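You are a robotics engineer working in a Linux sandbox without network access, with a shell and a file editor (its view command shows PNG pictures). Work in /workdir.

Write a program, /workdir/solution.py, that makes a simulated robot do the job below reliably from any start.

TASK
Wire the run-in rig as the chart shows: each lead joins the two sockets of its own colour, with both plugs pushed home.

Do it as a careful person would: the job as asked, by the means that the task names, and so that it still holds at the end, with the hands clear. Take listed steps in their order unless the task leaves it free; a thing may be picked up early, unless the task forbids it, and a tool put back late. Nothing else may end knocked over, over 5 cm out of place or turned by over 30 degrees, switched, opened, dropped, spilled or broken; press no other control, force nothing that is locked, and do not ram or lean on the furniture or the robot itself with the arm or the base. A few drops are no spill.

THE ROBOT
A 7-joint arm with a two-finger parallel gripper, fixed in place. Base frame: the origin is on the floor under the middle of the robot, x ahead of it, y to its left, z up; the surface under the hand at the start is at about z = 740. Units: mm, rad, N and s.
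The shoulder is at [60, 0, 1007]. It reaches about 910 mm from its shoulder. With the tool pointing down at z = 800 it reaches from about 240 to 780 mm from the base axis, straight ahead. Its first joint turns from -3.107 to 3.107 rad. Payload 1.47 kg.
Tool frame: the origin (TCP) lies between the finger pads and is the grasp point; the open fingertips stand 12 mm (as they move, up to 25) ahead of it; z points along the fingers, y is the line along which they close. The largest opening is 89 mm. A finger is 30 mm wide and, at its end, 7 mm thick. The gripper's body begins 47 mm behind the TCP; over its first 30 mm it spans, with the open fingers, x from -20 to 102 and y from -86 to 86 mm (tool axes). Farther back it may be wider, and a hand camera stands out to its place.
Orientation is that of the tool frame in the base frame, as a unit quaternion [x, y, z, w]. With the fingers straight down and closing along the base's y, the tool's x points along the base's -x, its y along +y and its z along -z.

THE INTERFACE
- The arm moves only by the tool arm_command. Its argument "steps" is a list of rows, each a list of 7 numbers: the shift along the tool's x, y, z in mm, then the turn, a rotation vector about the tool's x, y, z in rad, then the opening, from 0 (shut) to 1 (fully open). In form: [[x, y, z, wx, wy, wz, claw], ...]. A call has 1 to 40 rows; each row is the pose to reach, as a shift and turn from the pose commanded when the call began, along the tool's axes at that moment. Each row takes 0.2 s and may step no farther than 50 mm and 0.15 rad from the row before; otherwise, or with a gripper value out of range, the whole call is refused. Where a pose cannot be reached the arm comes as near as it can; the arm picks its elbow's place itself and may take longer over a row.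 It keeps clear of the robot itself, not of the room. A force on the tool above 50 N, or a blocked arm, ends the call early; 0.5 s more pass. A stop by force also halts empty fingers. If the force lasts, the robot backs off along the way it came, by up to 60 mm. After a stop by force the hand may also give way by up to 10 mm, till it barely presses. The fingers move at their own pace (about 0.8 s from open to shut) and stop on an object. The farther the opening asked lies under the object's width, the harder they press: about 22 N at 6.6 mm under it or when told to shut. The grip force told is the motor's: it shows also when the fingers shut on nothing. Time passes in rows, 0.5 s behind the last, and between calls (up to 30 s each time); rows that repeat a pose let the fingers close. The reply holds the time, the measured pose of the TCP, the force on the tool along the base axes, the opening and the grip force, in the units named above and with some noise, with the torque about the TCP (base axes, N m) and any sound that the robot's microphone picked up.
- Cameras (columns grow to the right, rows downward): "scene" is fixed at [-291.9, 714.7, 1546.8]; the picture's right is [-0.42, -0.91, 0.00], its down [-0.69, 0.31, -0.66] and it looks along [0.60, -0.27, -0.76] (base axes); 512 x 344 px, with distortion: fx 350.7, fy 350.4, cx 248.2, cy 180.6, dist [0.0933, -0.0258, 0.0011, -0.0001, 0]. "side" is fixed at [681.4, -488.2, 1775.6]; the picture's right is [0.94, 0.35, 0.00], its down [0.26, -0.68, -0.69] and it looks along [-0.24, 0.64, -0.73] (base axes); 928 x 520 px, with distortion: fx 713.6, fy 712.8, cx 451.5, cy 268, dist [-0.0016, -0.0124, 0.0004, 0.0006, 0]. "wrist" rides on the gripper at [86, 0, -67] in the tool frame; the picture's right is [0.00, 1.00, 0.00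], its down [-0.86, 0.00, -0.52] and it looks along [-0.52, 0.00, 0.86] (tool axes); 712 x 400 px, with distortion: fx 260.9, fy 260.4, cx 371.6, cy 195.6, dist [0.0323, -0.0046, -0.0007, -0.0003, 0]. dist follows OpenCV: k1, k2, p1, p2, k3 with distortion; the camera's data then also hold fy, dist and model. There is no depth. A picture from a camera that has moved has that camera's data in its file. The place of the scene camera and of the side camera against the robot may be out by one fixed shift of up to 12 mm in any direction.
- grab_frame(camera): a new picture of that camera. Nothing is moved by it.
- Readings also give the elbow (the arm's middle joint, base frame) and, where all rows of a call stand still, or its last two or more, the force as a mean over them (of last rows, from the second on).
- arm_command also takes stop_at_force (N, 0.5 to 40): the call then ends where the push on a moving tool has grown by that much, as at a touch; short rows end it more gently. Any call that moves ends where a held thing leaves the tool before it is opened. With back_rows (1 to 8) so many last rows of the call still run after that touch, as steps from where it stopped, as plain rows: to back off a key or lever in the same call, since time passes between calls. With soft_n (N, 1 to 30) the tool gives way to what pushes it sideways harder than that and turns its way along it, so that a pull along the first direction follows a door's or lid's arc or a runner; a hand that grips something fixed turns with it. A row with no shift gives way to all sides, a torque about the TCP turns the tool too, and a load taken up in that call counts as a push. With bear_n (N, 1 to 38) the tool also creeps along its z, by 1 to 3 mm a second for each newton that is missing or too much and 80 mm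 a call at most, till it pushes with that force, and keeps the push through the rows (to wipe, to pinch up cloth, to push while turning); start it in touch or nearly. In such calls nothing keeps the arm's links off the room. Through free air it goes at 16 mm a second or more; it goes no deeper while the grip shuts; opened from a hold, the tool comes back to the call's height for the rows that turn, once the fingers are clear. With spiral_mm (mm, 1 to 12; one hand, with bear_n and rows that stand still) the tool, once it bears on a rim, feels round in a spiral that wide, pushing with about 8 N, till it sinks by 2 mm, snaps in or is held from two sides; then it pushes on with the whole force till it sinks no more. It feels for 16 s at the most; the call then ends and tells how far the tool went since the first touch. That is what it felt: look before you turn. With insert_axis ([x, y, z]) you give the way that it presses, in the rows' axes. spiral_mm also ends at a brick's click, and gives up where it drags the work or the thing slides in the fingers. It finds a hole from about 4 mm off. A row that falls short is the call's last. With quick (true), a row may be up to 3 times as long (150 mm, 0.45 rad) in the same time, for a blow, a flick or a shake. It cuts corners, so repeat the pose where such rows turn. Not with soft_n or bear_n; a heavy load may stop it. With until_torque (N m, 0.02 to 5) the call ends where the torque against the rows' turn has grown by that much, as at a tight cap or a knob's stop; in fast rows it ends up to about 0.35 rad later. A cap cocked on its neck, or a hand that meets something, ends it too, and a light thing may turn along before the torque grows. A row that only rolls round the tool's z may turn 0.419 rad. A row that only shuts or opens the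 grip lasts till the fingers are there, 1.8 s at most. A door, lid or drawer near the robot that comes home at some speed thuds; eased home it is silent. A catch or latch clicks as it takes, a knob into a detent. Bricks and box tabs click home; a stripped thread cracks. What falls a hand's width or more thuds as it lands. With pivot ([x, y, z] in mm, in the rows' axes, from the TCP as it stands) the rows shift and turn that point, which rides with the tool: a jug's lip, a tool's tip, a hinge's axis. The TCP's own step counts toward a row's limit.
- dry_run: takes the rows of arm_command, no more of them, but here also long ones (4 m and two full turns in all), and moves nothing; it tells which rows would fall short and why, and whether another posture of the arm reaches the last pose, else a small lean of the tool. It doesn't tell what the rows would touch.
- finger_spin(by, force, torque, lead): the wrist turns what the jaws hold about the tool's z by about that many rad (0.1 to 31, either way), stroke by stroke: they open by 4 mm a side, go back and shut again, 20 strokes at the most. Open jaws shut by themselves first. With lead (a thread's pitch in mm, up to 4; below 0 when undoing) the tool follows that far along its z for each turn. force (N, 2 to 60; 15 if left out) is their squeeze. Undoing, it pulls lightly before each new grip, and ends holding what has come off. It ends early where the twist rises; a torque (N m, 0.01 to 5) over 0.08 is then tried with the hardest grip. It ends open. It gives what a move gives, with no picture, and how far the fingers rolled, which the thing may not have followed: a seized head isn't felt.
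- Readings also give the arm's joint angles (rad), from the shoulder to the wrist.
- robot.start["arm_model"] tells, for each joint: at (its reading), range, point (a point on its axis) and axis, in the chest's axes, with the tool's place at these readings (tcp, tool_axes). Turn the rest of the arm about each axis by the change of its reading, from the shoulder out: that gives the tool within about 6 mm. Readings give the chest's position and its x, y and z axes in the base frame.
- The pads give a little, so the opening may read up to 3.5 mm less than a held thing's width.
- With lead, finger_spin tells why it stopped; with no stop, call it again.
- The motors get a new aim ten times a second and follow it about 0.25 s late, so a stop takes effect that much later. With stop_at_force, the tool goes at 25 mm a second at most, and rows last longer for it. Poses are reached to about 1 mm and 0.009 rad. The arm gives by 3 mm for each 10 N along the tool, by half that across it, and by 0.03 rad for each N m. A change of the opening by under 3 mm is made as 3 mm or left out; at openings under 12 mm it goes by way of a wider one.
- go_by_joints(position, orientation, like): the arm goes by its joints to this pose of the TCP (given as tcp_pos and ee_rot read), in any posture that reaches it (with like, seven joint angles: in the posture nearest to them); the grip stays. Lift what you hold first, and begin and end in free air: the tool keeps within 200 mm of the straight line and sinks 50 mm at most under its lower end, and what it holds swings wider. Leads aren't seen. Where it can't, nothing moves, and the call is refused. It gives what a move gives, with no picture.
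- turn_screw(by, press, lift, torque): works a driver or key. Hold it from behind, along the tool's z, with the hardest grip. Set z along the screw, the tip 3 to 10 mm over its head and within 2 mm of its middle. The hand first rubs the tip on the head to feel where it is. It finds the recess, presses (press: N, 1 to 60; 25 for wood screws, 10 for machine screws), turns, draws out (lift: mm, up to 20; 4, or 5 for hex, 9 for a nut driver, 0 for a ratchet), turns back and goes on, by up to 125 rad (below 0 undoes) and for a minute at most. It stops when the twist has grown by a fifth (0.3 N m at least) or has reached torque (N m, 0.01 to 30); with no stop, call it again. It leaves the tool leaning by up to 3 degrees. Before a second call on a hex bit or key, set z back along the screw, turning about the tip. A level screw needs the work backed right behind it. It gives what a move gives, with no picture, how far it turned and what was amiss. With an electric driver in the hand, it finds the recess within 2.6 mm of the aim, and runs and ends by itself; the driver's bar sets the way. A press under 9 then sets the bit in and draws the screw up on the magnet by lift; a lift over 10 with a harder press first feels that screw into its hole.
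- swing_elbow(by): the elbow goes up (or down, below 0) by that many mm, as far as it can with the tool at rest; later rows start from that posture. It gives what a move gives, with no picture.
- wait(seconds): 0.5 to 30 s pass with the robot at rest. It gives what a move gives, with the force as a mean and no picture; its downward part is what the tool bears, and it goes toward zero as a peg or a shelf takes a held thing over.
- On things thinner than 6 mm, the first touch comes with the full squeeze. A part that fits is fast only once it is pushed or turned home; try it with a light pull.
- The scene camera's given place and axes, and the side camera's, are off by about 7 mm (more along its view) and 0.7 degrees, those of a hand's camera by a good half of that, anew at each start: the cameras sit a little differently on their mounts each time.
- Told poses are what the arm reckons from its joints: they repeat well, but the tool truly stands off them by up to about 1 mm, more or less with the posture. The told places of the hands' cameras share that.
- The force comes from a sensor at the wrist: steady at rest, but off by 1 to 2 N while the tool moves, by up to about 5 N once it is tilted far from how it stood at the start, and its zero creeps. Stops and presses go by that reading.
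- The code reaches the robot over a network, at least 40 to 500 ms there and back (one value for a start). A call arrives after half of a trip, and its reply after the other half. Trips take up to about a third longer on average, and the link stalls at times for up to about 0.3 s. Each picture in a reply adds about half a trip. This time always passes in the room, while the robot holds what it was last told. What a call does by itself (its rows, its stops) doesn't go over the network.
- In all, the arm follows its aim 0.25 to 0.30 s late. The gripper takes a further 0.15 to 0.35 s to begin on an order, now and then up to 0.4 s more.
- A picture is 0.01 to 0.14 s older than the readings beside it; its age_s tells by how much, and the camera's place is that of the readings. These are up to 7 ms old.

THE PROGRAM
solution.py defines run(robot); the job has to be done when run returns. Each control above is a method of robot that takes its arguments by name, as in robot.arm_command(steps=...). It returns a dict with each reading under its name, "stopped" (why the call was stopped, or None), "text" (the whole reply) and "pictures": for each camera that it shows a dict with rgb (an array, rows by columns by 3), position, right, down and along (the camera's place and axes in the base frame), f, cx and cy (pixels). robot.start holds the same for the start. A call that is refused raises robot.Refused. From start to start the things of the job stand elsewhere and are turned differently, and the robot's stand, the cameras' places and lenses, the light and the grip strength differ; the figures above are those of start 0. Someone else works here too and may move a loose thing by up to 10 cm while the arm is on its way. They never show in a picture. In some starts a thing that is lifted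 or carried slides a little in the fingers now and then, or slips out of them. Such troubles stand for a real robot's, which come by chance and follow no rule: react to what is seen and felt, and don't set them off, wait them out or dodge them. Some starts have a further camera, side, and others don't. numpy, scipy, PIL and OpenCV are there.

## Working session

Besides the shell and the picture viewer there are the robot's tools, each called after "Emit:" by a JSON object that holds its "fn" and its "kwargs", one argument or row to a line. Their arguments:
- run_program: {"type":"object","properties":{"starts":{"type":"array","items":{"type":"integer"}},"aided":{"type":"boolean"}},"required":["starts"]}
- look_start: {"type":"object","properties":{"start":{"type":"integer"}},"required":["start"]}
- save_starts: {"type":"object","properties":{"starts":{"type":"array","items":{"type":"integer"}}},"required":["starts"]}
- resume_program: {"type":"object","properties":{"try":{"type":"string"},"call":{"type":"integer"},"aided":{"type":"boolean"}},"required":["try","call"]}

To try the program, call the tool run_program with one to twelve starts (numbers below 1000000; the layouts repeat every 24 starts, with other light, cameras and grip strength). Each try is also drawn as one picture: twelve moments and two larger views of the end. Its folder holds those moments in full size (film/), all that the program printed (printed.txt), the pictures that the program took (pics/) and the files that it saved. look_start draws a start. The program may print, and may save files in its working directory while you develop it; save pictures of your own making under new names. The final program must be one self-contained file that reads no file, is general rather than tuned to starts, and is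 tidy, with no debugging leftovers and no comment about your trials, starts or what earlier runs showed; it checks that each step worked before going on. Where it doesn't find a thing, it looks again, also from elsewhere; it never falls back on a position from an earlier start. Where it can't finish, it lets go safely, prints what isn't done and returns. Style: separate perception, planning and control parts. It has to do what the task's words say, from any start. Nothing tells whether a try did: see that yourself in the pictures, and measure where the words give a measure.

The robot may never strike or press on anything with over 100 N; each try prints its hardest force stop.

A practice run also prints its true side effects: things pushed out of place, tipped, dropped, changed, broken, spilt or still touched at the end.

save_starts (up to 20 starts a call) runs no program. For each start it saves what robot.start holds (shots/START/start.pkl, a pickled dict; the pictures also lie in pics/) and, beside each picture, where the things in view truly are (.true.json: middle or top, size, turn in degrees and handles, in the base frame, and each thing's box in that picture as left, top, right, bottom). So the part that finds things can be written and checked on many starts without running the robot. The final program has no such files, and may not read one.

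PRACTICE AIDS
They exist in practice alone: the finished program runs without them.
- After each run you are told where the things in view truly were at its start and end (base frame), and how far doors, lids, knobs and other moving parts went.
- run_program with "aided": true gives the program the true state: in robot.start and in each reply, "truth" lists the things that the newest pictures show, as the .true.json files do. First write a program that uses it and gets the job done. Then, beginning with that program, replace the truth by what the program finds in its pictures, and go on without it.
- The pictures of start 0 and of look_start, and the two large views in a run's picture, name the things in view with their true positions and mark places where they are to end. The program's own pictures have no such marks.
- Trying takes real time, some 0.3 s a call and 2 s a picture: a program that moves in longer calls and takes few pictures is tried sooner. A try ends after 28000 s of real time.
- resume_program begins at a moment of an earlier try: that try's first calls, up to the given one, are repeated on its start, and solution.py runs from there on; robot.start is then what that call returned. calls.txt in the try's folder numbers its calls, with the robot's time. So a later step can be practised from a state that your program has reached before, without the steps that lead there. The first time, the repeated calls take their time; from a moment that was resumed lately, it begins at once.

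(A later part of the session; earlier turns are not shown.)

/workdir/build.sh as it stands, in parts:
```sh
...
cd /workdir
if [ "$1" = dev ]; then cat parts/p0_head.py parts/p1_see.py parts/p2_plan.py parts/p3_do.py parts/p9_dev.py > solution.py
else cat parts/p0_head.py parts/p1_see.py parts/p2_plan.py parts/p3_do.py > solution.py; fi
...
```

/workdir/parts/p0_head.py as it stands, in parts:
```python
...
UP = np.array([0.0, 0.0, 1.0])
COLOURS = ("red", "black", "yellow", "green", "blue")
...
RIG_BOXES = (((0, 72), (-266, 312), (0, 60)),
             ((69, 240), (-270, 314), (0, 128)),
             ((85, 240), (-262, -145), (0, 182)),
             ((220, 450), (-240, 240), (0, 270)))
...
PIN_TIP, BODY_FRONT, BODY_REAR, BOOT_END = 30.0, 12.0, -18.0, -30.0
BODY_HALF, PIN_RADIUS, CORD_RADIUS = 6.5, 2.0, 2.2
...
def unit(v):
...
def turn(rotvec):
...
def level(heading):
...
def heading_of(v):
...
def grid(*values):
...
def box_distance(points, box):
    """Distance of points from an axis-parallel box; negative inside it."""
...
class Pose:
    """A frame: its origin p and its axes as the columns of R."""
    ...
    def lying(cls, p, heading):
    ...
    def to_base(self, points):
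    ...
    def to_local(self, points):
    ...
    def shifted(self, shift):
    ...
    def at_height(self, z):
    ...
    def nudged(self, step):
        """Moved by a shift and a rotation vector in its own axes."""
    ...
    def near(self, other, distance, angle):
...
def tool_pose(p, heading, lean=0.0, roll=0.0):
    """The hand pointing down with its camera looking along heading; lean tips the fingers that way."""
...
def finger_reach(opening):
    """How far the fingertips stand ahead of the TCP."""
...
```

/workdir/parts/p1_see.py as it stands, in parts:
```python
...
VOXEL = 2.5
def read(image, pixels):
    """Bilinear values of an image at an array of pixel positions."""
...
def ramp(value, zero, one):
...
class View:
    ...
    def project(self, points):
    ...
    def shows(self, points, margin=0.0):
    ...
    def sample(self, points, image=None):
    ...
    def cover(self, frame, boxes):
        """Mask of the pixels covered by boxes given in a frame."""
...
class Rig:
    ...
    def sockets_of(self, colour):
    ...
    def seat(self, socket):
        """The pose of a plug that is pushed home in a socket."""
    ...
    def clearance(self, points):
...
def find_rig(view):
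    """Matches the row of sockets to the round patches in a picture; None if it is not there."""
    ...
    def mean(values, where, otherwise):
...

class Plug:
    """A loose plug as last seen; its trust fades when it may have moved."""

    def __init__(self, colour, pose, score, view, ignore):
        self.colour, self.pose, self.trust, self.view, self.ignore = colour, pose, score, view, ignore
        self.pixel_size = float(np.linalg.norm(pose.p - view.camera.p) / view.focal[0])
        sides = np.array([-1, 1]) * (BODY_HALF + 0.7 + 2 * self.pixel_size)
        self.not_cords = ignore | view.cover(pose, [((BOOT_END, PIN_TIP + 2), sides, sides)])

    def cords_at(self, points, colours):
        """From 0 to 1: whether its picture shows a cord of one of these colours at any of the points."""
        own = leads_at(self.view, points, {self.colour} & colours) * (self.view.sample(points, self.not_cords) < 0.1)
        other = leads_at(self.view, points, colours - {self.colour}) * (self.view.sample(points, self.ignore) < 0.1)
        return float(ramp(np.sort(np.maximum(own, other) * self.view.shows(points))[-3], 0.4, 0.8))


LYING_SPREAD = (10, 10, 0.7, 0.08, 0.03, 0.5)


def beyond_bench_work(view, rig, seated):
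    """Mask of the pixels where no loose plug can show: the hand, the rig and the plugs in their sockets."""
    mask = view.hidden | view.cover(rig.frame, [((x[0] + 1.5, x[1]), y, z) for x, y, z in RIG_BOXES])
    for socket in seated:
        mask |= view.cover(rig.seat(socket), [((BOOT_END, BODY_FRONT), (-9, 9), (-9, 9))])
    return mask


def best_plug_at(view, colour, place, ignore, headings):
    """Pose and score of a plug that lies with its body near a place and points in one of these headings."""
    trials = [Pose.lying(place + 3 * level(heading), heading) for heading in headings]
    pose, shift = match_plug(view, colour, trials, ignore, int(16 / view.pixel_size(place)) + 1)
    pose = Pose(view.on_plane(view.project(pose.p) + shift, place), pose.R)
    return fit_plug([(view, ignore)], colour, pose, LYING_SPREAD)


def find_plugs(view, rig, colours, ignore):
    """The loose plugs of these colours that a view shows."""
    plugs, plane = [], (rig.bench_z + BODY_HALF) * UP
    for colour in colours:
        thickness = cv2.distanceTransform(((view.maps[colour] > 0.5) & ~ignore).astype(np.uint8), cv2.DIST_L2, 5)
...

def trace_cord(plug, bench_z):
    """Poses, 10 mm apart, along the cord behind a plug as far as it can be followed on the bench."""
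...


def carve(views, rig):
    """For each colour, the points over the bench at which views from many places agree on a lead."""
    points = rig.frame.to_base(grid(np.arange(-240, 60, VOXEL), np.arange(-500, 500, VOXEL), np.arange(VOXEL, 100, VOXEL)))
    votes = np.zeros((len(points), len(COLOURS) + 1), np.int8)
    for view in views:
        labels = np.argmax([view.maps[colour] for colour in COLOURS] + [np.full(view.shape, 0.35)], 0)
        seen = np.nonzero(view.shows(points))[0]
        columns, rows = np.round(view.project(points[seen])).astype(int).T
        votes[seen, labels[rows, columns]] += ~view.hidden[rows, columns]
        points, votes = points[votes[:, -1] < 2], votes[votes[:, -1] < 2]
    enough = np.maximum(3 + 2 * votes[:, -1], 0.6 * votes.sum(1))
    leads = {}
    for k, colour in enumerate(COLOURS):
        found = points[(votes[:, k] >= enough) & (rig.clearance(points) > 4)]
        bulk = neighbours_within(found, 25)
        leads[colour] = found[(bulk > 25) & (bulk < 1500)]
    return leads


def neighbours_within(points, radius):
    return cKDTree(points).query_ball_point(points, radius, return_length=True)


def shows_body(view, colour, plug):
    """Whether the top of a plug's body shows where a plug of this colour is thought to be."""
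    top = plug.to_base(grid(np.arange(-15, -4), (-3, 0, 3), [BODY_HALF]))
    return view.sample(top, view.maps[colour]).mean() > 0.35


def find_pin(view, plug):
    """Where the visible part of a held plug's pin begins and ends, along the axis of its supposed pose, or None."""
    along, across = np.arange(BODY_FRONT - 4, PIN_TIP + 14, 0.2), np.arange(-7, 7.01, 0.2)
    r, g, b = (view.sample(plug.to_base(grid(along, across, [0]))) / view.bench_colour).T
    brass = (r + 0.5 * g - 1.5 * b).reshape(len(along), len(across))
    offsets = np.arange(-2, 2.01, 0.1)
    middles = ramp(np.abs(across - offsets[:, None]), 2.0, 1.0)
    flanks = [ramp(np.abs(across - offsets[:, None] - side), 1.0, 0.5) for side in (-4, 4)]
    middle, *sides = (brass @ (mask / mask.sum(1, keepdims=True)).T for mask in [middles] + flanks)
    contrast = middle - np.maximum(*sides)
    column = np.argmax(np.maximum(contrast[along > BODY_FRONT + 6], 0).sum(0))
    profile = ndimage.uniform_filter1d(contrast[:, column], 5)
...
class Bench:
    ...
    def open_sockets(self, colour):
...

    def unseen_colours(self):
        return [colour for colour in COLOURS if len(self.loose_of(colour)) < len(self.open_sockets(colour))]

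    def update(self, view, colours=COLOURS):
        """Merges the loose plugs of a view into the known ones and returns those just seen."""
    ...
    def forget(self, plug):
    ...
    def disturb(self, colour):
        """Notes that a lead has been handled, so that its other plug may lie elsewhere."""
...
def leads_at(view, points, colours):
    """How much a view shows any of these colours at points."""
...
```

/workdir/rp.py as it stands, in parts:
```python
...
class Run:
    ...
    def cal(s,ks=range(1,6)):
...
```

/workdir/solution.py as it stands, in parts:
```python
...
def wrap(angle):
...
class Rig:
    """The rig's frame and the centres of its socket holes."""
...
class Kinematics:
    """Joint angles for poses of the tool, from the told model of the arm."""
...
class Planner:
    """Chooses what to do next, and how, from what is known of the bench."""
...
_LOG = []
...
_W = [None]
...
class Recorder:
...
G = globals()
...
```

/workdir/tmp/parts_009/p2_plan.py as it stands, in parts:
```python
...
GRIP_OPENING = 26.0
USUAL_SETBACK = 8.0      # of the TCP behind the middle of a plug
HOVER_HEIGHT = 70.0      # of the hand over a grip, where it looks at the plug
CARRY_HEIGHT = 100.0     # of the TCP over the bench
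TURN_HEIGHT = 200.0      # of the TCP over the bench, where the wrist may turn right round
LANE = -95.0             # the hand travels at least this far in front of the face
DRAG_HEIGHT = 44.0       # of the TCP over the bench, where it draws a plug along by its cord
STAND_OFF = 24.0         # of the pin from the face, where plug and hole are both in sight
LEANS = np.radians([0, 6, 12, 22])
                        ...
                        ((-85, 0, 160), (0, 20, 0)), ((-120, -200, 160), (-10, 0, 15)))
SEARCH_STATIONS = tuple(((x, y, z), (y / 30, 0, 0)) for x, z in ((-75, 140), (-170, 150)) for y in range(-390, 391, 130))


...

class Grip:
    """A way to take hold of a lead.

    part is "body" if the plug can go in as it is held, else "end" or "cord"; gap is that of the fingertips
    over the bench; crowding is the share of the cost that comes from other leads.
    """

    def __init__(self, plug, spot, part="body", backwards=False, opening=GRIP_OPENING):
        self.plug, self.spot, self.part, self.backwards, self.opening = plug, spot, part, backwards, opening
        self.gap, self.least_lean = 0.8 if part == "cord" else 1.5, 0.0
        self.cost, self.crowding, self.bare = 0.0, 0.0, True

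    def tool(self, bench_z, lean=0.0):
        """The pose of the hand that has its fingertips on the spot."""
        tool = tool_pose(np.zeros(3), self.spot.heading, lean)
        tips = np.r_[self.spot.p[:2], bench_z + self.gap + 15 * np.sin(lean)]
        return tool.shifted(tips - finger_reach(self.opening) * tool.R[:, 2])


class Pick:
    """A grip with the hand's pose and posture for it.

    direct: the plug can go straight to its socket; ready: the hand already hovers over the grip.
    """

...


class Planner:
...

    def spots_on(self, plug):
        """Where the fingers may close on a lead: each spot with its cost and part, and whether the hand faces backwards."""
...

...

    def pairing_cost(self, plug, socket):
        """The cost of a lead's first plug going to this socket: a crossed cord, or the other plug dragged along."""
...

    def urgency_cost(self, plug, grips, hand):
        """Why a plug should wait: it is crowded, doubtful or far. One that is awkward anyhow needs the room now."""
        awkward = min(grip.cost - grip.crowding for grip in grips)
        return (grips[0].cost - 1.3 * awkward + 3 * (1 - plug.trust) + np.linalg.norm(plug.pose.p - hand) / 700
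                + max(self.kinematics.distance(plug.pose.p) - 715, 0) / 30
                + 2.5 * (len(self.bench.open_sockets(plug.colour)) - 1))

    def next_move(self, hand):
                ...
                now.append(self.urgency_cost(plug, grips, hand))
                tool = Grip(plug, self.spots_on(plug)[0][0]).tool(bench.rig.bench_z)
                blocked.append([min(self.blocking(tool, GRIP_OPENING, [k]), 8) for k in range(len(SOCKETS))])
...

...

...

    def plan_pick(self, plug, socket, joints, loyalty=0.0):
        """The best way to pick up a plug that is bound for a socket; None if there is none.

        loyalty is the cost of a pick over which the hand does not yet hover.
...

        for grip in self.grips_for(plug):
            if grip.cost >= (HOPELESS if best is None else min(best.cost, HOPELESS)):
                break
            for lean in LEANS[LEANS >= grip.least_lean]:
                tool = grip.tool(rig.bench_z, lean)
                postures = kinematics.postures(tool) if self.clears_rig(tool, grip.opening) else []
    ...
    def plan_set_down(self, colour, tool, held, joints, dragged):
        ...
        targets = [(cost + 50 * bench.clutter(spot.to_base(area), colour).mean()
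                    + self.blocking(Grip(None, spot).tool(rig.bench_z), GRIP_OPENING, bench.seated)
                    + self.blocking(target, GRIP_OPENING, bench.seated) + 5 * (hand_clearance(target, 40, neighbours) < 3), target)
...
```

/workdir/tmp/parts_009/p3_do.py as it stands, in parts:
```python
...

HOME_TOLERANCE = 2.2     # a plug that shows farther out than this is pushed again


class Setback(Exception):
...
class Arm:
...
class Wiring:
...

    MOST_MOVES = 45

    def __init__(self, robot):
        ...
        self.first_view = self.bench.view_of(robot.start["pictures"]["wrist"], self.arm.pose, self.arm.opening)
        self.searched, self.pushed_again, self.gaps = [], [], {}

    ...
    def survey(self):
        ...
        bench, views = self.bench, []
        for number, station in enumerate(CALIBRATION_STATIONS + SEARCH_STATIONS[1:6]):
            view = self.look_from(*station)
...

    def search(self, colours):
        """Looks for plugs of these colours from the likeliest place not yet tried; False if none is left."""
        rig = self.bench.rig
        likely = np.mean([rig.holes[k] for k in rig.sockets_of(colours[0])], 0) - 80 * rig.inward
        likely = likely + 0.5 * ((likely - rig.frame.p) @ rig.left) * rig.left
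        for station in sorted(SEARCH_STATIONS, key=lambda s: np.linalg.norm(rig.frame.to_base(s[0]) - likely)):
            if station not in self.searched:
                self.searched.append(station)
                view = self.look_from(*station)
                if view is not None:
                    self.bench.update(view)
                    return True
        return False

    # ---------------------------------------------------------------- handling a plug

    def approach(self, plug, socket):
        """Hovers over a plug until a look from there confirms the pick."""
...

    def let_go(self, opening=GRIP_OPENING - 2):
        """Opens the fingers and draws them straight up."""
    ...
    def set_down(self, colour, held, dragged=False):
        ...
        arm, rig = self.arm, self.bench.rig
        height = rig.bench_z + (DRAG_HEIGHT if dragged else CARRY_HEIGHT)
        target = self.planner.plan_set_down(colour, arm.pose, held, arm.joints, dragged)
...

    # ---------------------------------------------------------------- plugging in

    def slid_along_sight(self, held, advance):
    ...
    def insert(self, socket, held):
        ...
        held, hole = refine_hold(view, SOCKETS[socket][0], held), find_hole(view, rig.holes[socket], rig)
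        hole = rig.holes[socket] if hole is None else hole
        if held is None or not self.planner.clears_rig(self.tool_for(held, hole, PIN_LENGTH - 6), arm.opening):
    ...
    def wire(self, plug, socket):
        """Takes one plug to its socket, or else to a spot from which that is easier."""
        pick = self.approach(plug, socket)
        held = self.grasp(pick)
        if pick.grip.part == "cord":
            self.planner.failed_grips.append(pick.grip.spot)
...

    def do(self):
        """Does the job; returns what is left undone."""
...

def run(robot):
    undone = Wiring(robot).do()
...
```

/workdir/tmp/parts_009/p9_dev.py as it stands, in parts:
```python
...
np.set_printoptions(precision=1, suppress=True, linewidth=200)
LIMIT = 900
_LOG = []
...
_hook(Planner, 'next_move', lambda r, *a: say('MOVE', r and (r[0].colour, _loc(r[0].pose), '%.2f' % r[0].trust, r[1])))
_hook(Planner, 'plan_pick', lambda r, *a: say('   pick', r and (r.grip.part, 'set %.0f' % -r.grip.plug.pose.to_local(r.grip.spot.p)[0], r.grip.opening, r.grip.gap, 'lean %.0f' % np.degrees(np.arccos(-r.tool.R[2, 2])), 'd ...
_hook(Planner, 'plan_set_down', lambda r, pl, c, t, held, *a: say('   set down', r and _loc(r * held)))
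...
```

View /workdir/tmp/m.png

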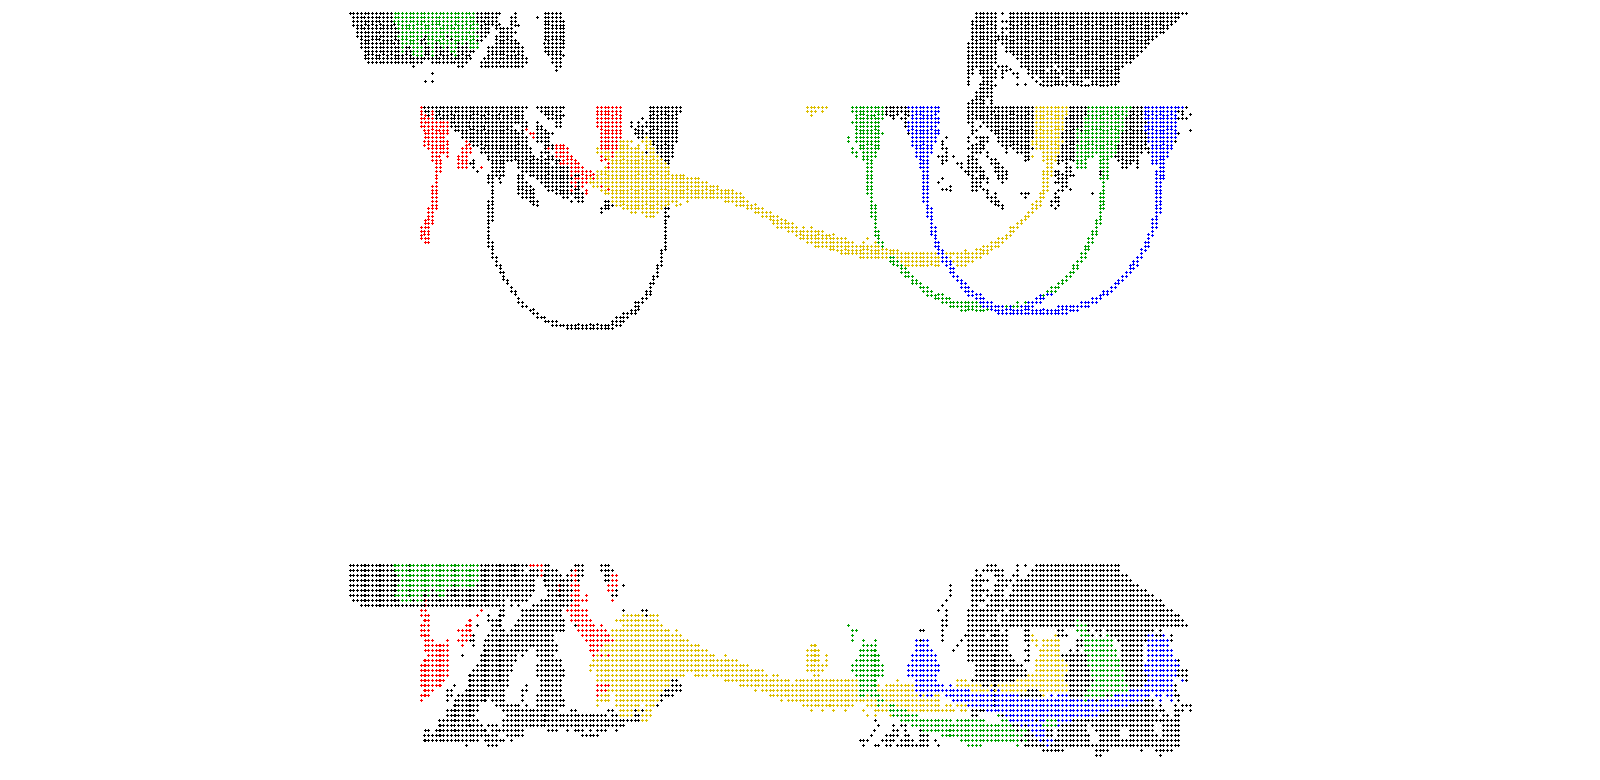

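```bash
cd /workdir; python3 - <<'E'
def sub(s,a,b,n=1):
    assert s.count(a)>=1,a
    return s.replace(a,b) if n==0 else s.replace(a,b,n)
p='parts/p1_see.py'; s=open(p).read()
i=s.index('def carve(views, rig):'); j=s.index('def shows_body(')
s=s[:i]+'''def carve(views, rig):
    """For each colour, the points over the bench at which views from many places agree on a lead."""
    points = rig.frame.to_base(grid(np.arange(-240, 60, VOXEL), np.arange(-500, 500, VOXEL), np.arange(VOXEL, 100, VOXEL)))
    points = points[rig.clearance(points) > 4]
    votes = np.zeros((len(points), len(COLOURS) + 1), np.int8)
    for view in views:
        labels = np.argmax([view.maps[colour] for colour in COLOURS] + [np.full(view.shape, 0.35)], 0)
        telling = ~view.hidden & ~(view.cover(rig.frame, RIG_BOXES) & (labels == COLOURS.index("black")))
        seen = np.nonzero(view.shows(points))[0]
        columns, rows = np.round(view.project(points[seen])).astype(int).T
        votes[seen, labels[rows, columns]] += telling[rows, columns]
        points, votes = points[votes[:, -1] < 2], votes[votes[:, -1] < 2]
    enough = np.maximum(3 + 4 * votes[:, -1], 0.6 * votes.sum(1))
    leads = {}
    for k, colour in enumerate(COLOURS):
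        found = points[votes[:, k] >= enough]
        bulk = neighbours_within(found, 25)
        leads[colour] = found[(bulk > 15) & (bulk < 1500)]
    return leads


def neighbours_within(points, radius):
    return cKDTree(points).query_ball_point(points, radius, return_length=True)


def loose_end(points):
    """Of a lead given as points: the middle of its thickest part, and poses along the lead that head that way.

    With each pose comes how clearly the lead runs level and straight there, from 0 to 1.
    """
    tree = cKDTree(points)

    def around(place, radius):
        return points[tree.query_ball_point(place, radius)]

    end = points[np.argmax(neighbours_within(points, 14))]
    tip = end + 30 * unit(end - around(end, 70).mean(0) + 0.1 * UP)
    pieces = []
    for k in np.unique(np.round(points / 12), axis=0, return_index=True)[1]:
        middle = around(around(points[k], 12).mean(0), 12).mean(0)
        offsets = around(middle, 24)[:, :2] - middle[:2]
        (across, along), axes = np.linalg.eigh(offsets.T @ offsets / len(offsets) + np.eye(2))
        heading = heading_of(axes[:, 1]) + np.pi * (axes[:, 1] @ (tip - middle)[:2] < 0)
        pieces.append((Pose.lying(middle, heading), 1 - np.sqrt(across / along)))
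    return end, pieces


'''+s[j:]
open(p,'w').write(s)

p='parts/p2_plan.py'; s=open(p).read()
s=sub(s,'''DRAG_HEIGHT = 44.0       # of the TCP over the bench, where it draws a plug along by its cord
''','''DRAG_LIFT = 18.0         # of a cord by which a plug is drawn along
''')
s=sub(s,'''SEARCH_STATIONS = tuple(((x, y, z), (y / 30, 0, 0)) for x, z in ((-75, 140), (-170, 150)) for y in range(-390, 391, 130))
''','''SPARE_STATIONS = tuple(((-75, y, 140), (y / 30, 0, 0)) for y in range(-260, 261, 130))
SEARCH_STATIONS = tuple(((x, y, z), (y / 30, lean, 0))
                        for x, z, lean in ((-140, 190, 0), (-20, 160, -22)) for y in range(-390, 391, 130))
''')
i=s.index('class Grip:'); j=s.index('class Pick:')
s=s[:i]+'''class Grip:
    """A way to take hold of a lead whose plug has its middle at centre.

    spot: where the fingers close, at the level that the lead lies on, heading as the hand does;
    part: "body" if the plug can go in as it is held, else "end" or "cord";
    gap: of the fingertips over the spot; widths: the least and most that the shut fingers may read;
    crowding: the share of the cost that comes from other leads.
    """

    def __init__(self, centre, spot, part="body", backwards=False, opening=GRIP_OPENING):
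        self.centre, self.part, self.backwards, self.opening = centre, part, backwards, opening
        self.spot = spot.nudged([0, 0, 0, 0, 0, np.pi * backwards])
        self.gap, self.widths = (0.8, (0.6, 10.5)) if part == "cord" else (1.5, (10.8, 19.0))
        self.cost, self.crowding, self.least_lean = 0.0, 0.0, 0.0

    def tool(self, lean=0.0):
        """The pose of the hand that has its fingertips on the spot."""
        tool = tool_pose(np.zeros(3), self.spot.heading, lean)
        tips = self.spot.p + (self.gap + 15 * np.sin(lean)) * UP
        return tool.shifted(tips - finger_reach(self.opening) * tool.R[:, 2])


'''+s[j:]
i=s.index('    def spots_on(self, plug):'); j=s.index('    def pairing_cost(')
s=s[:i]+'''    def usual_grip(self, plug_pose):
        spot = Pose.lying(plug_pose.p, plug_pose.heading).at_height(self.bench.rig.bench_z)
        return Grip(plug_pose.p, spot.nudged([-USUAL_SETBACK, 0, 0, 0, 0, 0]))

    def weigh_cords(self, plug, grip):
        """Notes the cost of the cords that lie or hang where the fingers go; a shallow grip stays above those beside."""
        length, sides = np.arange(-16, 17, 2), np.outer([-1, 1], np.arange(9, grip.opening / 2 + 9, 2)).ravel()
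        others, seated = set(COLOURS) - {plug.colour}, {SOCKETS[k][0] for k in self.bench.seated}
        beside = plug.cords_at(grip.spot.to_base(grid(length, sides, [CORD_RADIUS])), set(COLOURS))
        across = plug.cords_at(grip.spot.to_base(grid(length, (-4, 0, 4), [4 if grip.part == "cord" else 15])), others)
        hanging = plug.cords_at(grip.spot.to_base(grid(length, np.r_[sides, -4, 0, 4], (18, 34))), others & seated)
        shallow = max(beside, hanging) > 0.5 and grip.part != "cord"
        if shallow:
            grip.gap = 5.3
        if max(beside, across, hanging) > 0.5:
            grip.widths = (grip.widths[0], min(grip.widths[1], 16.0))
        grip.crowding += (1.0 if shallow else 4 * beside) + 6 * across + 1.5 * hanging

    def rated(self, grips, obstacles):
        """Those grips that keep clear of the rig, the cheapest first once obstacles and past failures are counted."""
        clear = []
        for grip in grips:
            grip.least_lean = next((lean for lean in LEANS if self.clears_rig(grip.tool(lean), grip.opening)), None)
            if grip.least_lean is not None:
                tool = grip.tool(grip.least_lean)
                grip.crowding += (10 * ramp(hand_clearance(tool, grip.opening, obstacles), 1.5, -1)
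                                  + self.blocking(tool, grip.opening, self.bench.seated)
                                  + 3 * sum(grip.spot.near(other, 9, 0.3) for other in self.failed_grips))
                grip.cost += 0.4 * (grip.opening < GRIP_OPENING) + 5 * grip.least_lean + grip.crowding
                clear.append(grip)
        return sorted(clear, key=lambda grip: grip.cost)

    def grips_for(self, plug):
        """The ways to take a plug that lies on the bench, by its body or by the cord behind it."""
        floor = Pose.lying(plug.pose.p, plug.pose.heading).at_height(self.bench.rig.bench_z)
        spots = [(floor.nudged([-setback, 0, 0, 0, 0, 0]), cost, part) for setback, cost, part in
                 ((USUAL_SETBACK, 0, "body"), (15, 0.9, "body"), (22, 2.5, "body"), (-5, 5, "end"))]
        spots += [(pose.at_height(floor.p[2]), 6 + 0.4 * k, "cord") for k, pose in enumerate(plug.cord[1::2])]
        grips = []
        for (spot, cost, part), backwards, opening in itertools.product(spots, (False, True), (GRIP_OPENING, 21.0)):
            grip = Grip(plug.pose.p, spot, "end" if backwards and part == "body" else part, backwards, opening)
            grip.cost = max(cost, 3) + 3 if backwards else cost
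            self.weigh_cords(plug, grip)
            grips.append(grip)
        return self.rated(grips, plug_spheres([other.pose for other in self.bench.loose if other is not plug]))

    def grips_in_space(self, colour, leads):
        """The ways to take a lead near its loose end, wherever that hangs, given the points of all leads."""
        bench, own = self.bench, leads[colour]
        anchors = [bench.rig.seat(k).p for k in bench.rig.sockets_of(colour) if k in bench.seated]
        for anchor in anchors:
            own = own[np.linalg.norm(own - anchor, axis=1) > 45]
        if not len(own):
            return []
        others = np.concatenate([points for name, points in leads.items() if name != colour])
        end, pieces = loose_end(own)
        grips = []
        for (piece, clearness), backwards in itertools.product(pieces, (False, True)):
            spot = piece.at_height(max(piece.p[2] - 11, bench.rig.bench_z))
            grip = Grip(end, spot, "cord", backwards, 30.0)
            inside = box_distance(spot.to_local(others), ((-16, 16), (-22, 22), (0, 100))) < 0
            grip.widths, grip.crowding = (0.6, 19.0), 6 * ramp(np.sum(inside), 0, 25)
            grip.cost = (min(np.linalg.norm(piece.p - end) / 25, 8) + 8 * ramp(clearness, 0.5, 0.2) + backwards
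                         + sum(6 * ramp(np.linalg.norm(piece.p - anchor), 130, 60) for anchor in anchors))
            grips.append(grip)
        return self.rated(grips, [])

'''+s[j:]
s=sub(s,'''        """Why a plug should wait: it is crowded, doubtful or far. One that is awkward anyhow needs the room now."""
        awkward = min(grip.cost - grip.crowding for grip in grips)
        return (grips[0].cost - 1.3 * awkward + 3 * (1 - plug.trust) + np.linalg.norm(plug.pose.p - hand) / 700
''','''        """Why a plug should wait: it is crowded, under another lead, doubtful or far.

        One that is awkward anyhow needs the room now.
        """
        awkward = min(grip.cost - grip.crowding for grip in grips)
        loose = {colour for colour in COLOURS if colour != plug.colour and self.bench.open_sockets(colour)}
        return (grips[0].cost - 1.3 * awkward + 3 * plug.covered_by(loose) + 3 * (1 - plug.trust)
                + np.linalg.norm(plug.pose.p - hand) / 700
''')
s=sub(s,"tool = Grip(plug, self.spots_on(plug)[0][0]).tool(bench.rig.bench_z)","tool = self.usual_grip(plug.pose).tool()")
s=sub(s,'''    def plan_pick(self, plug, socket, joints, loyalty=0.0):
        """The best way to pick up a plug that is bound for a socket; None if there is none.
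''','''    def plan_pick(self, grips, socket, joints, loyalty=0.0):
        """The best of these grips on a plug that is bound for a socket, as a pick; None if none will do.
''')
s=sub(s,"for grip in self.grips_for(plug):\n            if grip.cost >=","for grip in grips:\n            if grip.cost >=")
s=sub(s,"tool = grip.tool(rig.bench_z, lean)","tool = grip.tool(lean)")
s=sub(s,"Grip(None, spot).tool(rig.bench_z)","self.usual_grip(spot).tool()")
open(p,'w').write(s)

p='parts/p1_see.py'; s=open(p).read()
i=s.index('class Plug:'); j=s.index('LYING_SPREAD')
s=s[:i]+'''class Plug:
    """A loose plug as last seen, with the course of its cord; its trust fades when it may have moved."""

    def __init__(self, colour, pose, score, view, ignore):
        self.colour, self.pose, self.trust, self.view, self.ignore = colour, pose, score, view, ignore
        self.pixel_size = float(np.linalg.norm(pose.p - view.camera.p) / view.focal[0])
        sides = np.array([-1, 1]) * (BODY_HALF + 0.7 + 2 * self.pixel_size)
        self.not_cords = ignore | view.cover(pose, [((BOOT_END, PIN_TIP + 2), sides, sides)])
        self.cord = trace_cord(view, view.maps[colour] * ~ignore, pose)

    def cords_at(self, points, colours):
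        """From 0 to 1: whether its picture shows a cord of one of these colours at any of the points."""
        own = leads_at(self.view, points, {self.colour} & colours) * (self.view.sample(points, self.not_cords) < 0.1)
        other = leads_at(self.view, points, colours - {self.colour}) * (self.view.sample(points, self.ignore) < 0.1)
        return float(ramp(np.sort(np.maximum(own, other) * self.view.shows(points))[-3], 0.4, 0.8))

    def covered_by(self, colours):
        """From 0 to 1: whether a lead of one of these colours lies over the plug or the cord behind it."""
        lines = [self.pose.to_base(grid(np.arange(BOOT_END - 10, BODY_FRONT), [0], [2]))]
        return self.cords_at(np.concatenate(lines + [pose.to_base(grid(range(10), [0], [0])) for pose in self.cord]), colours)


def trace_cord(view, image, plug):
    """Poses, 10 mm apart, along the cord behind a lying plug as far as an image of its colour shows it."""
    pose = Pose.lying(plug.p - 3 * UP, plug.heading).nudged([BOOT_END, 0, 0, 0, 0, 0])
    poses = []
    for _ in range(10):
        headings = pose.heading + np.radians(np.arange(-32, 33, 4))
        rays = np.array([pose.p - np.outer(np.arange(4, 17, 3), level(heading)) for heading in headings])
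        support = (view.sample(rays, image) * view.shows(rays)).mean(1)
        if support.max() < 0.5:
            break
        heading = np.average(headings, weights=ramp(support, 0.8 * support.max(), support.max()))
        pose = Pose.lying(pose.p - 10 * level(heading), heading)
        poses.append(pose)
    return poses


'''+s[j:]
i=s.index('def trace_cord(plug, bench_z):'); j=s.index('def carve(')
s=s[:i]+s[j:]
open(p,'w').write(s)

p='parts/p3_do.py'; s=open(p).read()
s=sub(s,'''HOME_TOLERANCE = 2.2     # a plug that shows farther out than this is pushed again
''','''HOME_TOLERANCE = 2.2     # a plug that shows farther out than this is pushed again
SAG = 0.5                # of the tip of a held plug
''')
s=sub(s,"self.searched, self.pushed_again, self.gaps = [], [], {}","self.searched, self.pushed_again, self.gaps = {}, [], {}")
s=sub(s,"CALIBRATION_STATIONS + SEARCH_STATIONS[1:6]","CALIBRATION_STATIONS + SPARE_STATIONS")
s=sub(s,'''        likely = np.mean([rig.holes[k] for k in rig.sockets_of(colours[0])], 0) - 80 * rig.inward
        likely = likely + 0.5 * ((likely - rig.frame.p) @ rig.left) * rig.left
        for station in sorted(SEARCH_STATIONS, key=lambda s: np.linalg.norm(rig.frame.to_base(s[0]) - likely)):
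            if station not in self.searched:
                self.searched.append(station)
                view = self.look_from(*station)
                if view is not None:
                    self.bench.update(view)
                    return True
        return False
''','''        likely = np.array([-200, 1.2 * np.mean([SOCKETS[k][1] for k in rig.sockets_of(colour)]), 200])
        for station in sorted(SEARCH_STATIONS, key=lambda station: np.linalg.norm(station[0] - likely)):
            if station not in self.searched:
                view = self.searched[station] = self.look_from(*station)
                if view is not None:
                    self.bench.update(view)
                    return True
        return False
''')
s=sub(s,'''    def search(self, colours):
        """Looks for plugs of these colours from''','''    def search(self, colour):
        """Looks for plugs of a colour from''')
i=s.index('    def approach(self'); j=s.index('    def let_go(')
s=s[:i]+'''    def hover(self, pick):
        if not self.travel(pick.tool.shifted(HOVER_HEIGHT * UP), pick.grip.opening, pick.posture):
            self.planner.failed_grips.append(pick.grip.spot)
            raise Setback("could not get over a plug")

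    def approach(self, plug, socket):
        """Hovers over a plug until a look from there confirms the pick; returns the plug as seen then, and the pick."""
        planner = self.planner
        pick = planner.plan_pick(planner.grips_for(plug), socket, self.arm.joints)
        for loyalty in (0.5, 2, 6, 12):
            if pick is None:
                break
            self.hover(pick)
            view, expected = self.look(), plug
            seen = self.bench.update(view, [plug.colour])
            plug = min(seen, key=lambda other: np.linalg.norm(other.pose.p - expected.pose.p), default=None)
            if plug is None or np.linalg.norm(plug.pose.p - expected.pose.p) > 60:
                self.bench.forget(expected)
                self.bench.phantoms.append(expected.pose.p)
                raise Setback(f"a {expected.colour} plug is not where it was seen")
            pick = planner.plan_pick(planner.grips_for(plug), socket, self.arm.joints, loyalty)
            if pick is not None and pick.ready:
                return plug, pick
        planner.failed_grips += [grip.spot for grip in planner.grips_for(plug)]
        raise Setback(f"no way to grip a {plug.colour} plug")

    def grasp(self, colour, pick):
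        """Closes the fingers on a plug or its cord; returns the plug's pose in the tool frame.

        A plug that lies rolled onto an edge is wider and higher; one held by its cord is taken to trail straight.
        """
        arm, grip = self.arm, pick.grip
        self.bench.disturb(colour)
        self.searched = {}
        arm.move(pick.tool.shifted(HOVER_HEIGHT * UP), pick.tool.shifted(50 * UP), opening=grip.opening, rest=0)
        arm.move(pick.tool, guard=5, stride=8)
        if arm.pose.p[2] - pick.tool.p[2] + grip.gap < 7.5:
            arm.set_fingers(0)
            if grip.widths[0] < arm.opening < grip.widths[1]:
                heading = grip.spot.heading + np.pi * grip.backwards
                centre = np.r_[grip.centre[:2], grip.spot.p[2] + max(BODY_HALF, arm.opening / 2)]
                if grip.part == "cord":
                    centre = grip.spot.p + np.linalg.norm(centre - grip.spot.p) * level(heading) + BODY_HALF * UP
                return Pose(arm.pose.to_local(centre) * [1, 0, 1], pick.tool.R.T @ turn(heading * UP))
        self.planner.failed_grips.append(grip.spot)
        self.let_go(grip.opening)
        self.bench.update(self.look())
        raise Setback(f"missed a {colour} plug")

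'''+s[j:]
s=sub(s,"height = rig.bench_z + (DRAG_HEIGHT if dragged else CARRY_HEIGHT)","height = arm.aim.p[2] + DRAG_LIFT if dragged else rig.bench_z + CARRY_HEIGHT")
s=sub(s,'''    # ---------------------------------------------------------------- plugging in
''','''    def draw_out(self, colour):
        """Finds in space a lead whose plug does not lie open on the bench, and draws its end to a free spot."""
        leads = carve([view for view in self.searched.values() if view is not None], self.bench.rig)
        self.searched = {}
        grips = self.planner.grips_in_space(colour, leads)
        pick = self.planner.plan_pick(grips, self.bench.open_sockets(colour)[0], self.arm.joints)
        if pick is None:
            raise Setback(f"no way to take the {colour} lead")
        self.hover(pick)
        held = self.grasp(colour, pick)
        self.planner.failed_grips.append(pick.grip.spot)
        self.set_down(colour, held, dragged=True)

    # ---------------------------------------------------------------- plugging in
''')
s=sub(s,"hole = rig.holes[socket] if hole is None else hole","hole = (rig.holes[socket] if hole is None else hole) + SAG * UP")
s=sub(s,'''        pick = self.approach(plug, socket)
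        held = self.grasp(pick)
''','''        plug, pick = self.approach(plug, socket)
        held = self.grasp(plug.colour, pick)
        self.bench.forget(plug)
''')
s=sub(s,'''        self.bench.update(view)
        self.searched = []
''','''        self.bench.update(view)
''')
i=s.index('    def do(self):')
s=s[:i]+'''    def choose(self):
        """The next plug and its socket, looking round for plugs as needed; None if no plug can be taken."""
        bench = self.bench
        while len(self.searched) < 2 and bench.unseen_colours():
            self.search(bench.unseen_colours()[0])
        move = self.planner.next_move(self.arm.pose.p)
        while move is None and bench.open_colours() and self.search(bench.open_colours()[0]):
            move = self.planner.next_move(self.arm.pose.p)
        return move

    def work(self):
        """Wires plug after plug until all are seen to be seated, or nothing more helps."""
        bench, draws = self.bench, 0
        for _ in range(self.MOST_MOVES):
            try:
                move, colours = self.choose(), bench.open_colours()
                if move is not None:
                    self.wire(*move)
                elif colours and draws < self.MOST_DRAWS:
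                    draws += 1
                    self.draw_out(colours[draws % len(colours)])
                elif self.inspect():
                    break
            except Setback as setback:
                print("Trying again:", setback)

    def do(self):
        """Does the job; returns what is left undone."""
        bench = self.bench
        if not (self.find_rig() and self.survey()):
            return ["the rig's sockets were not found, so no lead is plugged in"]
        try:
            self.work()
        finally:
            self.let_go(max(self.arm.opening, GRIP_OPENING))
            self.arm.move(self.planner.in_lane(self.arm.aim, TURN_HEIGHT))
        return [f"{colour} socket {k + 1} of 10 has " + ("no plug" if k not in bench.seated else "a plug that is not home")
                for k, (colour, _) in enumerate(SOCKETS) if k not in bench.seated or self.gaps[k] > HOME_TOLERANCE]


def run(robot):
    undone = Wiring(robot).do()
    print("Not done: " + "; ".join(undone) if undone else "All ten plugs are home.")
'''
s=sub(s,"    MOST_MOVES = 45\n","    MOST_MOVES, MOST_DRAWS = 60, 8\n")
open(p,'w').write(s)
p='parts/p1_see.py'; s=open(p).read()
s=sub(s,'''    def unseen_colours(self):''','''    def open_colours(self):
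        return [colour for colour in COLOURS if self.open_sockets(colour)]

    def unseen_colours(self):''')
open(p,'w').write(s)
p='parts/p2_plan.py'; s=open(p).read()
s=sub(s,'''        loose = {colour for colour in COLOURS if colour != plug.colour and self.bench.open_sockets(colour)}
''','''        loose = set(self.bench.open_colours()) - {plug.colour}
''')
open(p,'w').write(s)
p='parts/p9_dev.py'; s=open(p).read()
s=sub(s,"-r.grip.plug.pose.to_local(r.grip.spot.p)[0]","np.linalg.norm((r.grip.centre - r.grip.spot.p)[:2])")
s=sub(s,"def run(robot):","_hook(Planner, 'grips_in_space', lambda r, pl, c, leads: say('TUG', c, {k: len(v) for k, v in leads.items()}, [(_loc(g.spot), g.backwards, round(g.cost, 1), round(g.crowding, 1)) for g in r[:3]]))\ndef run(robot):")
s=sub(s,"LIMIT = 900","LIMIT = 1200")
open(p,'w').write(s)
E
cat build.sh; grep -n "43[0-9]\.\|44[0-9]\.\|45[0-9]\." runs/009_start7/calls.txt; cat t_g.py | head -30
```

```text
#!/bin/sh
cd /workdir
if [ "$1" = dev ]; then cat parts/p0_head.py parts/p1_see.py parts/p2_plan.py parts/p3_do.py parts/p9_dev.py > solution.py
else cat parts/p0_head.py parts/p1_see.py parts/p2_plan.py parts/p3_do.py > solution.py; fi
python3 -m py_compile solution.py && wc -l solution.py
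168:168 433.3 s arm_command
169:169 435.5 s arm_command
170:170 436.8 s arm_command
171:171 439.2 s arm_command
172:172 440.4 s arm_command
173:173 440.9 s grab_frame
174:174 444.7 s arm_command
175:175 451.4 s go_by_joints
176:176 452.9 s arm_command
177:177 453.2 s grab_frame
178:178 455.5 s arm_command
179:179 455.8 s grab_frame
180:180 458.9 s arm_command
181:181 459.1 s grab_frame
exec(open('t_plan.py').read().replace('for s in (0,4,7)','for s in (4,)').split('    hand=')[0])
pl=[p for p in B.loose if p.colour=='blue']
for p in pl:
    print(_loc(p.pose),p.pixel_size)
    for g in P.grips_for(p)[:8]:
        print(g.part,g.backwards,round(-p.pose.to_local(g.spot.p)[0]),g.opening,g.gap,np.degrees(g.least_lean),round(g.crowding,1),round(g.cost,1),[(len(K.postures(g.tool(740,l))),round(B.rig.clearance(g.tool(740,l).to_base(hand_points(26))).min(),1)) for l in LEANS])
```

```bash
cd /workdir; cat > mkresume.py <<'E'
"""Appends to the dev build the state needed to go on from a moment of an earlier run: name, seated sockets."""
import sys,subprocess
from rp import *
r=Run(sys.argv[1]).cal(); st=r.log[0][2]
subprocess.run(['./build.sh','dev'])
keep={k:st[k] for k in ('arm_model','chest position','chest axes')}
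open('solution.py','a').write(f'''
def run(robot):
    rec = Recorder.__new__(Recorder); rec.r, rec.Refused, rec.n = robot, robot.Refused, 0
    rec.start = dict({keep!r}, **robot.start); rec.start['pictures'] = robot.grab_frame(camera='wrist')['pictures']
    _LOG.append(('start', None, dict(rec.start, pictures=None)))
    try:
        w = _W[0] = Wiring(rec); b = w.bench
        b.rig, b.mount, b.colour = Rig({r.b.rig.holes.tolist()}), np.array({r.b.mount.tolist()}), np.array({r.b.colour.tolist()}, np.float32)
        b.seated = set({sys.argv[2]}); w.gaps = {{k: 0 for k in b.seated}}
        w.find_rig = w.survey = lambda: True
        print(w.do())
    except Exception:
        print(traceback.format_exc())
    finally:
        pickle.dump(_LOG, open('log.pkl', 'wb'))
''')
E
python3 mkresume.py 009_start7 "[0,1,2,3,5,6,7,8,9]"; cat > t_tug.py <<'E'
import sys,time
from rp import *
r=Run(sys.argv[1]).cal(); ks=eval(sys.argv[2]); colour=sys.argv[3]; r.b.seated=set(eval(sys.argv[4]))
V=[r.view(k) for k in ks]; L=carve(V,r.b.rig); P=Planner(Kinematics(r.log[0][2]),r.b); rig=r.b.rig
t=time.time(); G=P.grips_in_space(colour,L); print(time.time()-t,len(G),{c:len(p) for c,p in L.items()})
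for g in G[:8]: print(rig.frame.to_local(g.spot.p),round(np.degrees(wrap(g.spot.heading-rig.heading))),g.backwards,round(g.cost,1),round(g.crowding,1))
p=P.plan_pick(G,4,np.array(r.log[0][2]['joint angles'])); print(rig.frame.to_local(p.tool.p),p.cost,rig.frame.to_local(p.grip.centre))
for k in (30,31,32):
    for q in r.b.update(r.view(k)) if not r.b.__setattr__('seated',{0,1,2,5,6,7,8,9}) else 0: print(k,q.colour,q.covered_by({'black','yellow'}-{q.colour}),len(q.cord),[(g.part,round(g.cost,1)) for g in P.grips_for(q)[:3]])
E
python3 t_tug.py 009_start7 "[37,38,39,40,41,42,43,45,46,47,48,49,50]" yellow "[0,1,2,3,5,6,7,8,9]"
```

```text
1651 solution.py
2.0100815296173096 222 {'red': 1649, 'black': 204, 'yellow': 2661, 'green': 3248, 'blue': 2521}
[-60.47  61.66  37.55] 79 False 1.9 0.1
[-59.58  63.47  37.28] 80 False 2.0 0.2
[-61.62  56.1   35.99] 75 False 2.1 0.0
[-61.74  55.11  35.49] 75 False 2.1 0.0
[-63.35  50.48  34.74] 72 False 2.3 0.0
[-65.29  45.08  33.42] 69 False 2.5 0.0
[-65.89  43.47  33.11] 69 False 2.6 0.0
[-60.47  61.66  37.55] -101 True 2.9 0.1
[-60.47  61.66  63.39] 1.9429199343071488 [-57.5 107.5  52.5]
30 black 1.0 4 [('cord', np.float64(6.4)), ('cord', np.float64(6.8)), ('body', np.float64(7.2))]
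30 yellow 0.0 4 [('cord', np.float64(6.4)), ('cord', np.float64(6.8)), ('end', np.float64(7.5))]
31 black 1.0 10 [('end', np.float64(5.0)), ('end', np.float64(5.4)), ('body', np.float64(6.1))]
31 yellow 0.0 3 [('body', np.float64(2.5)), ('body', np.float64(2.9)), ('end', np.float64(5.0))]
32 black 1.0 8 [('cord', np.float64(6.4)), ('cord', np.float64(6.8)), ('cord', np.float64(6.8))]
32 yellow 0.0 10 [('body', np.float64(0.1)), ('body', np.float64(0.5)), ('end', np.float64(5.0))]
```

Emit:
{"fn": "resume_program", "kwargs": {
  "try": "009_start7",
  "call": 172,
  "aided": true
}}

```text
start 7: the program ran to its end; ended at 628 s after 80 calls; force stops 0; side effects: none; picture: runs/010_start7/film.png
truly, at the start (base frame, mm): red lead middle [192.0, 342.0, 743.0]; red plug middle [145.0, 443.0, 746.0], turned -6.0 degrees; red plug middle [260.0, 431.0, 746.0], turned -6.0 degrees; black lead middle [412.0, 192.0, 743.0]; black plug middle [371.0, 294.0, 746.0], turned -10.0 degrees; black plug middle [485.0, 280.0, 746.0], turned -12.0 degrees; yellow lead middle [439.0, 221.0, 744.0]; yellow plug middle [457.0, 332.0, 746.0], turned -40.0 degrees; yellow plug middle [545.0, 256.0, 746.0], turned -39.0 degrees; green lead middle [548.0, 102.0, 743.0]; green plug middle [577.0, 210.0, 746.0], turned -46.0 degrees; green plug middle [657.0, 126.0, 746.0], turned -46.0 degrees; blue lead middle [714.0, -29.0, 743.0]; blue plug middle [700.0, 82.0, 746.0], turned -24.0 degrees; blue plug middle [806.0, 34.0, 746.0], turned -24.0 degrees
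truly, at the end (base frame, mm): red lead middle [382.0, 418.0, 821.0]; red plug middle [387.0, 473.0, 786.0], turned -45.0 degrees; red plug middle [469.0, 391.0, 786.0], turned -45.0 degrees; black lead middle [388.0, 339.0, 771.0]; black plug middle [413.0, 446.0, 786.0], turned -45.0 degrees; black plug middle [495.0, 365.0, 786.0], turned -45.0 degrees; yellow lead middle [556.0, 176.0, 773.0]; yellow plug middle [564.0, 296.0, 786.0], turned -45.0 degrees; yellow plug middle [676.0, 184.0, 786.0], turned -45.0 degrees; green lead middle [583.0, 150.0, 771.0]; green plug middle [590.0, 270.0, 786.0], turned -45.0 degrees; green plug middle [702.0, 158.0, 786.0], turned -45.0 degrees; blue lead middle [608.0, 123.0, 774.0]; blue plug middle [617.0, 243.0, 786.0], turned -45.0 degrees; blue plug middle [728.0, 132.0, 786.0], turned -45.0 degrees
 None
 514.0    picture 15 call 32
 514.0    loose  ; kept 0
 514.0 search yellow True
 514.0 MOVE None
 516.8    picture 16 call 34
 516.8    loose *yel [-49.   86.4   7.2] h81 0.54 ; kept 0
 516.8 search yellow True
 516.8 MOVE ('yellow', '[-49.   86.4   7.2] h81', '0.54', 4)
 516.8    pick ('cord', 'set 50', 26.0, 0.8, 'lean 0', 'STAGE', '', '0.0 6.0 6.0', '[0.  1.5]')
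 522.8    picture 17 call 36
 522.8    loose  ; kept 1
Trying again: a yellow plug is not where it was seen
 522.8 MOVE None
 526.8    picture 18 call 38
 526.8    loose  ; kept 0
 526.8 search yellow True
 526.8 MOVE None
 536.0    by joints [0.846, 0.578, 0.452, 1.363, 0.003, 1.545, -2.436]
 537.5    picture 19 call 42
 537.5    loose  ; kept 0
 537.5 search yellow True
 537.5 MOVE None
 537.5 search yellow False
 537.5 TUG yellow {'red': 1420, 'black': 708, 'yellow': 2503, 'green': 2291, 'blue': 2070} [('[-62.2  59.4  35.5] h77', False, np.float64(2.0), np.float64(0.0)), ('[-61.6  62.   36. ] h78', False, np.float64(2.1), np.float64(0.2)), ('[-62.9  56.6  34.9] h76', False, np.float64(2.2), np.float64(0.0))]
 537.5    pick ('cord', 'set 51', 30.0, 0.8, 'lean 0', 'STAGE', '', '0.0 2.0 2.5', '[0.  1.6]')
 551.8    by joints [0.7, 0.091, -0.082, 2.007, 0.009, 1.042, 1.614]
 559.6    shut 2.7
 559.6    grasp [-51.5  -0.   19.6]
 559.6    set down [-120.    -0.     6.5] h30
 575.9    picture 20 call 53
 575.9    loose *yel [-161.9    8.3    6.7] h66 0.99 ; kept 0
 575.9 MOVE ('yellow', '[-161.9    8.3    6.7] h66', '0.99', 4)
 575.9    pick ('body', 'set 8', 26.0, 1.5, 'lean 0', 'direct', '', '0.0 0.0 0.0', '[0.  1.7]')
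 580.6    picture 21 call 55
 580.6    loose *yel [-161.8    9.6    6.8] h66 0.93 ; kept 0
 580.6    pick ('body', 'set 8', 26.0, 1.5, 'lean 0', 'direct', '', '0.3 0.3 0.3', '[0.  1.7]')
 589.4    shut 12.9
 589.4    grasp [-7.9 -0.  20.4]
 600.0    picture 22 call 61
 600.0    pin [-0.9 -0.   0. ] pitch 0.6
 600.0    hole [ 0.   0.9 -0.2]
 604.8    depth [ 4.8  0.3 -0.3] F [-2.5  0.4  1.7]
 607.4    SOUND snap
 608.6    depth [17.1  0.2 -0.5] F [ 0.2  0.1 -0.1]
 612.2    picture 23 call 68
 612.2    gap 4 -0.4
 612.2    loose  ; kept 0
 612.2 MOVE None
 615.2    picture 24 call 70
 615.2    gap 8 -0.1
 615.2    gap 9 -0.3
 615.2    gap 7 1.1
 617.9    picture 25 call 72
 617.9    gap 4 0.6
 617.9    gap 5 -0.3
 617.9    gap 6 -0.4
 620.6    picture 26 call 74
 620.6    gap 2 -0.2
 620.6    gap 3 -0.2
 623.2    picture 27 call 76
 623.2    gap 0 -0.8
 623.2    gap 1 -0.2
[]
```

```bash
cd /workdir; ls runs/010_start7/pics | head -4; ls runs/010_start7/pics | wc -l; python3 - <<'E'
from rp import *
r0=Run('009_start7').cal(); b=r0.b
r=Run('010_start7'); r.b=b
n=len(r.calls); print(n,len(r.idx))
files=sorted(int(os.path.basename(f).split('_')[0]) for f in glob.glob(r.dir+'/pics/*_wrist.png')); print(files)
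r.calls=[None]+files[-27:]
V=[r.view(k) for k in range(1,20)]
L=carve(V,b.rig)
im=np.full((520+260,1600,3),255,np.uint8)
C={'red':(0,0,255),'black':(0,0,0),'yellow':(0,190,220),'green':(0,160,0),'blue':(255,0,0)}
for c,p in L.items():
    for x,y,z in b.rig.frame.to_local(p):
        cv2.circle(im,(int(800-y*1.5),int(100-x*1.5)),1,C[c],-1); cv2.circle(im,(int(800-y*1.5),int(760-z*2)),1,C[c],-1)
im=np.vstack([im[60:380,300:1300],im[540:,300:1300]])
cv2.imwrite('tmp/m.png',im)
E
```

```text
210_wrist.json
210_wrist.png
214_wrist.json
214_wrist.png
56
28 28
[210, 214, 216, 218, 221, 223, 225, 227, 229, 231, 234, 236, 238, 240, 242, 244, 246, 249, 251, 255, 267, 269, 276, 284, 286, 288, 290, 292]
```

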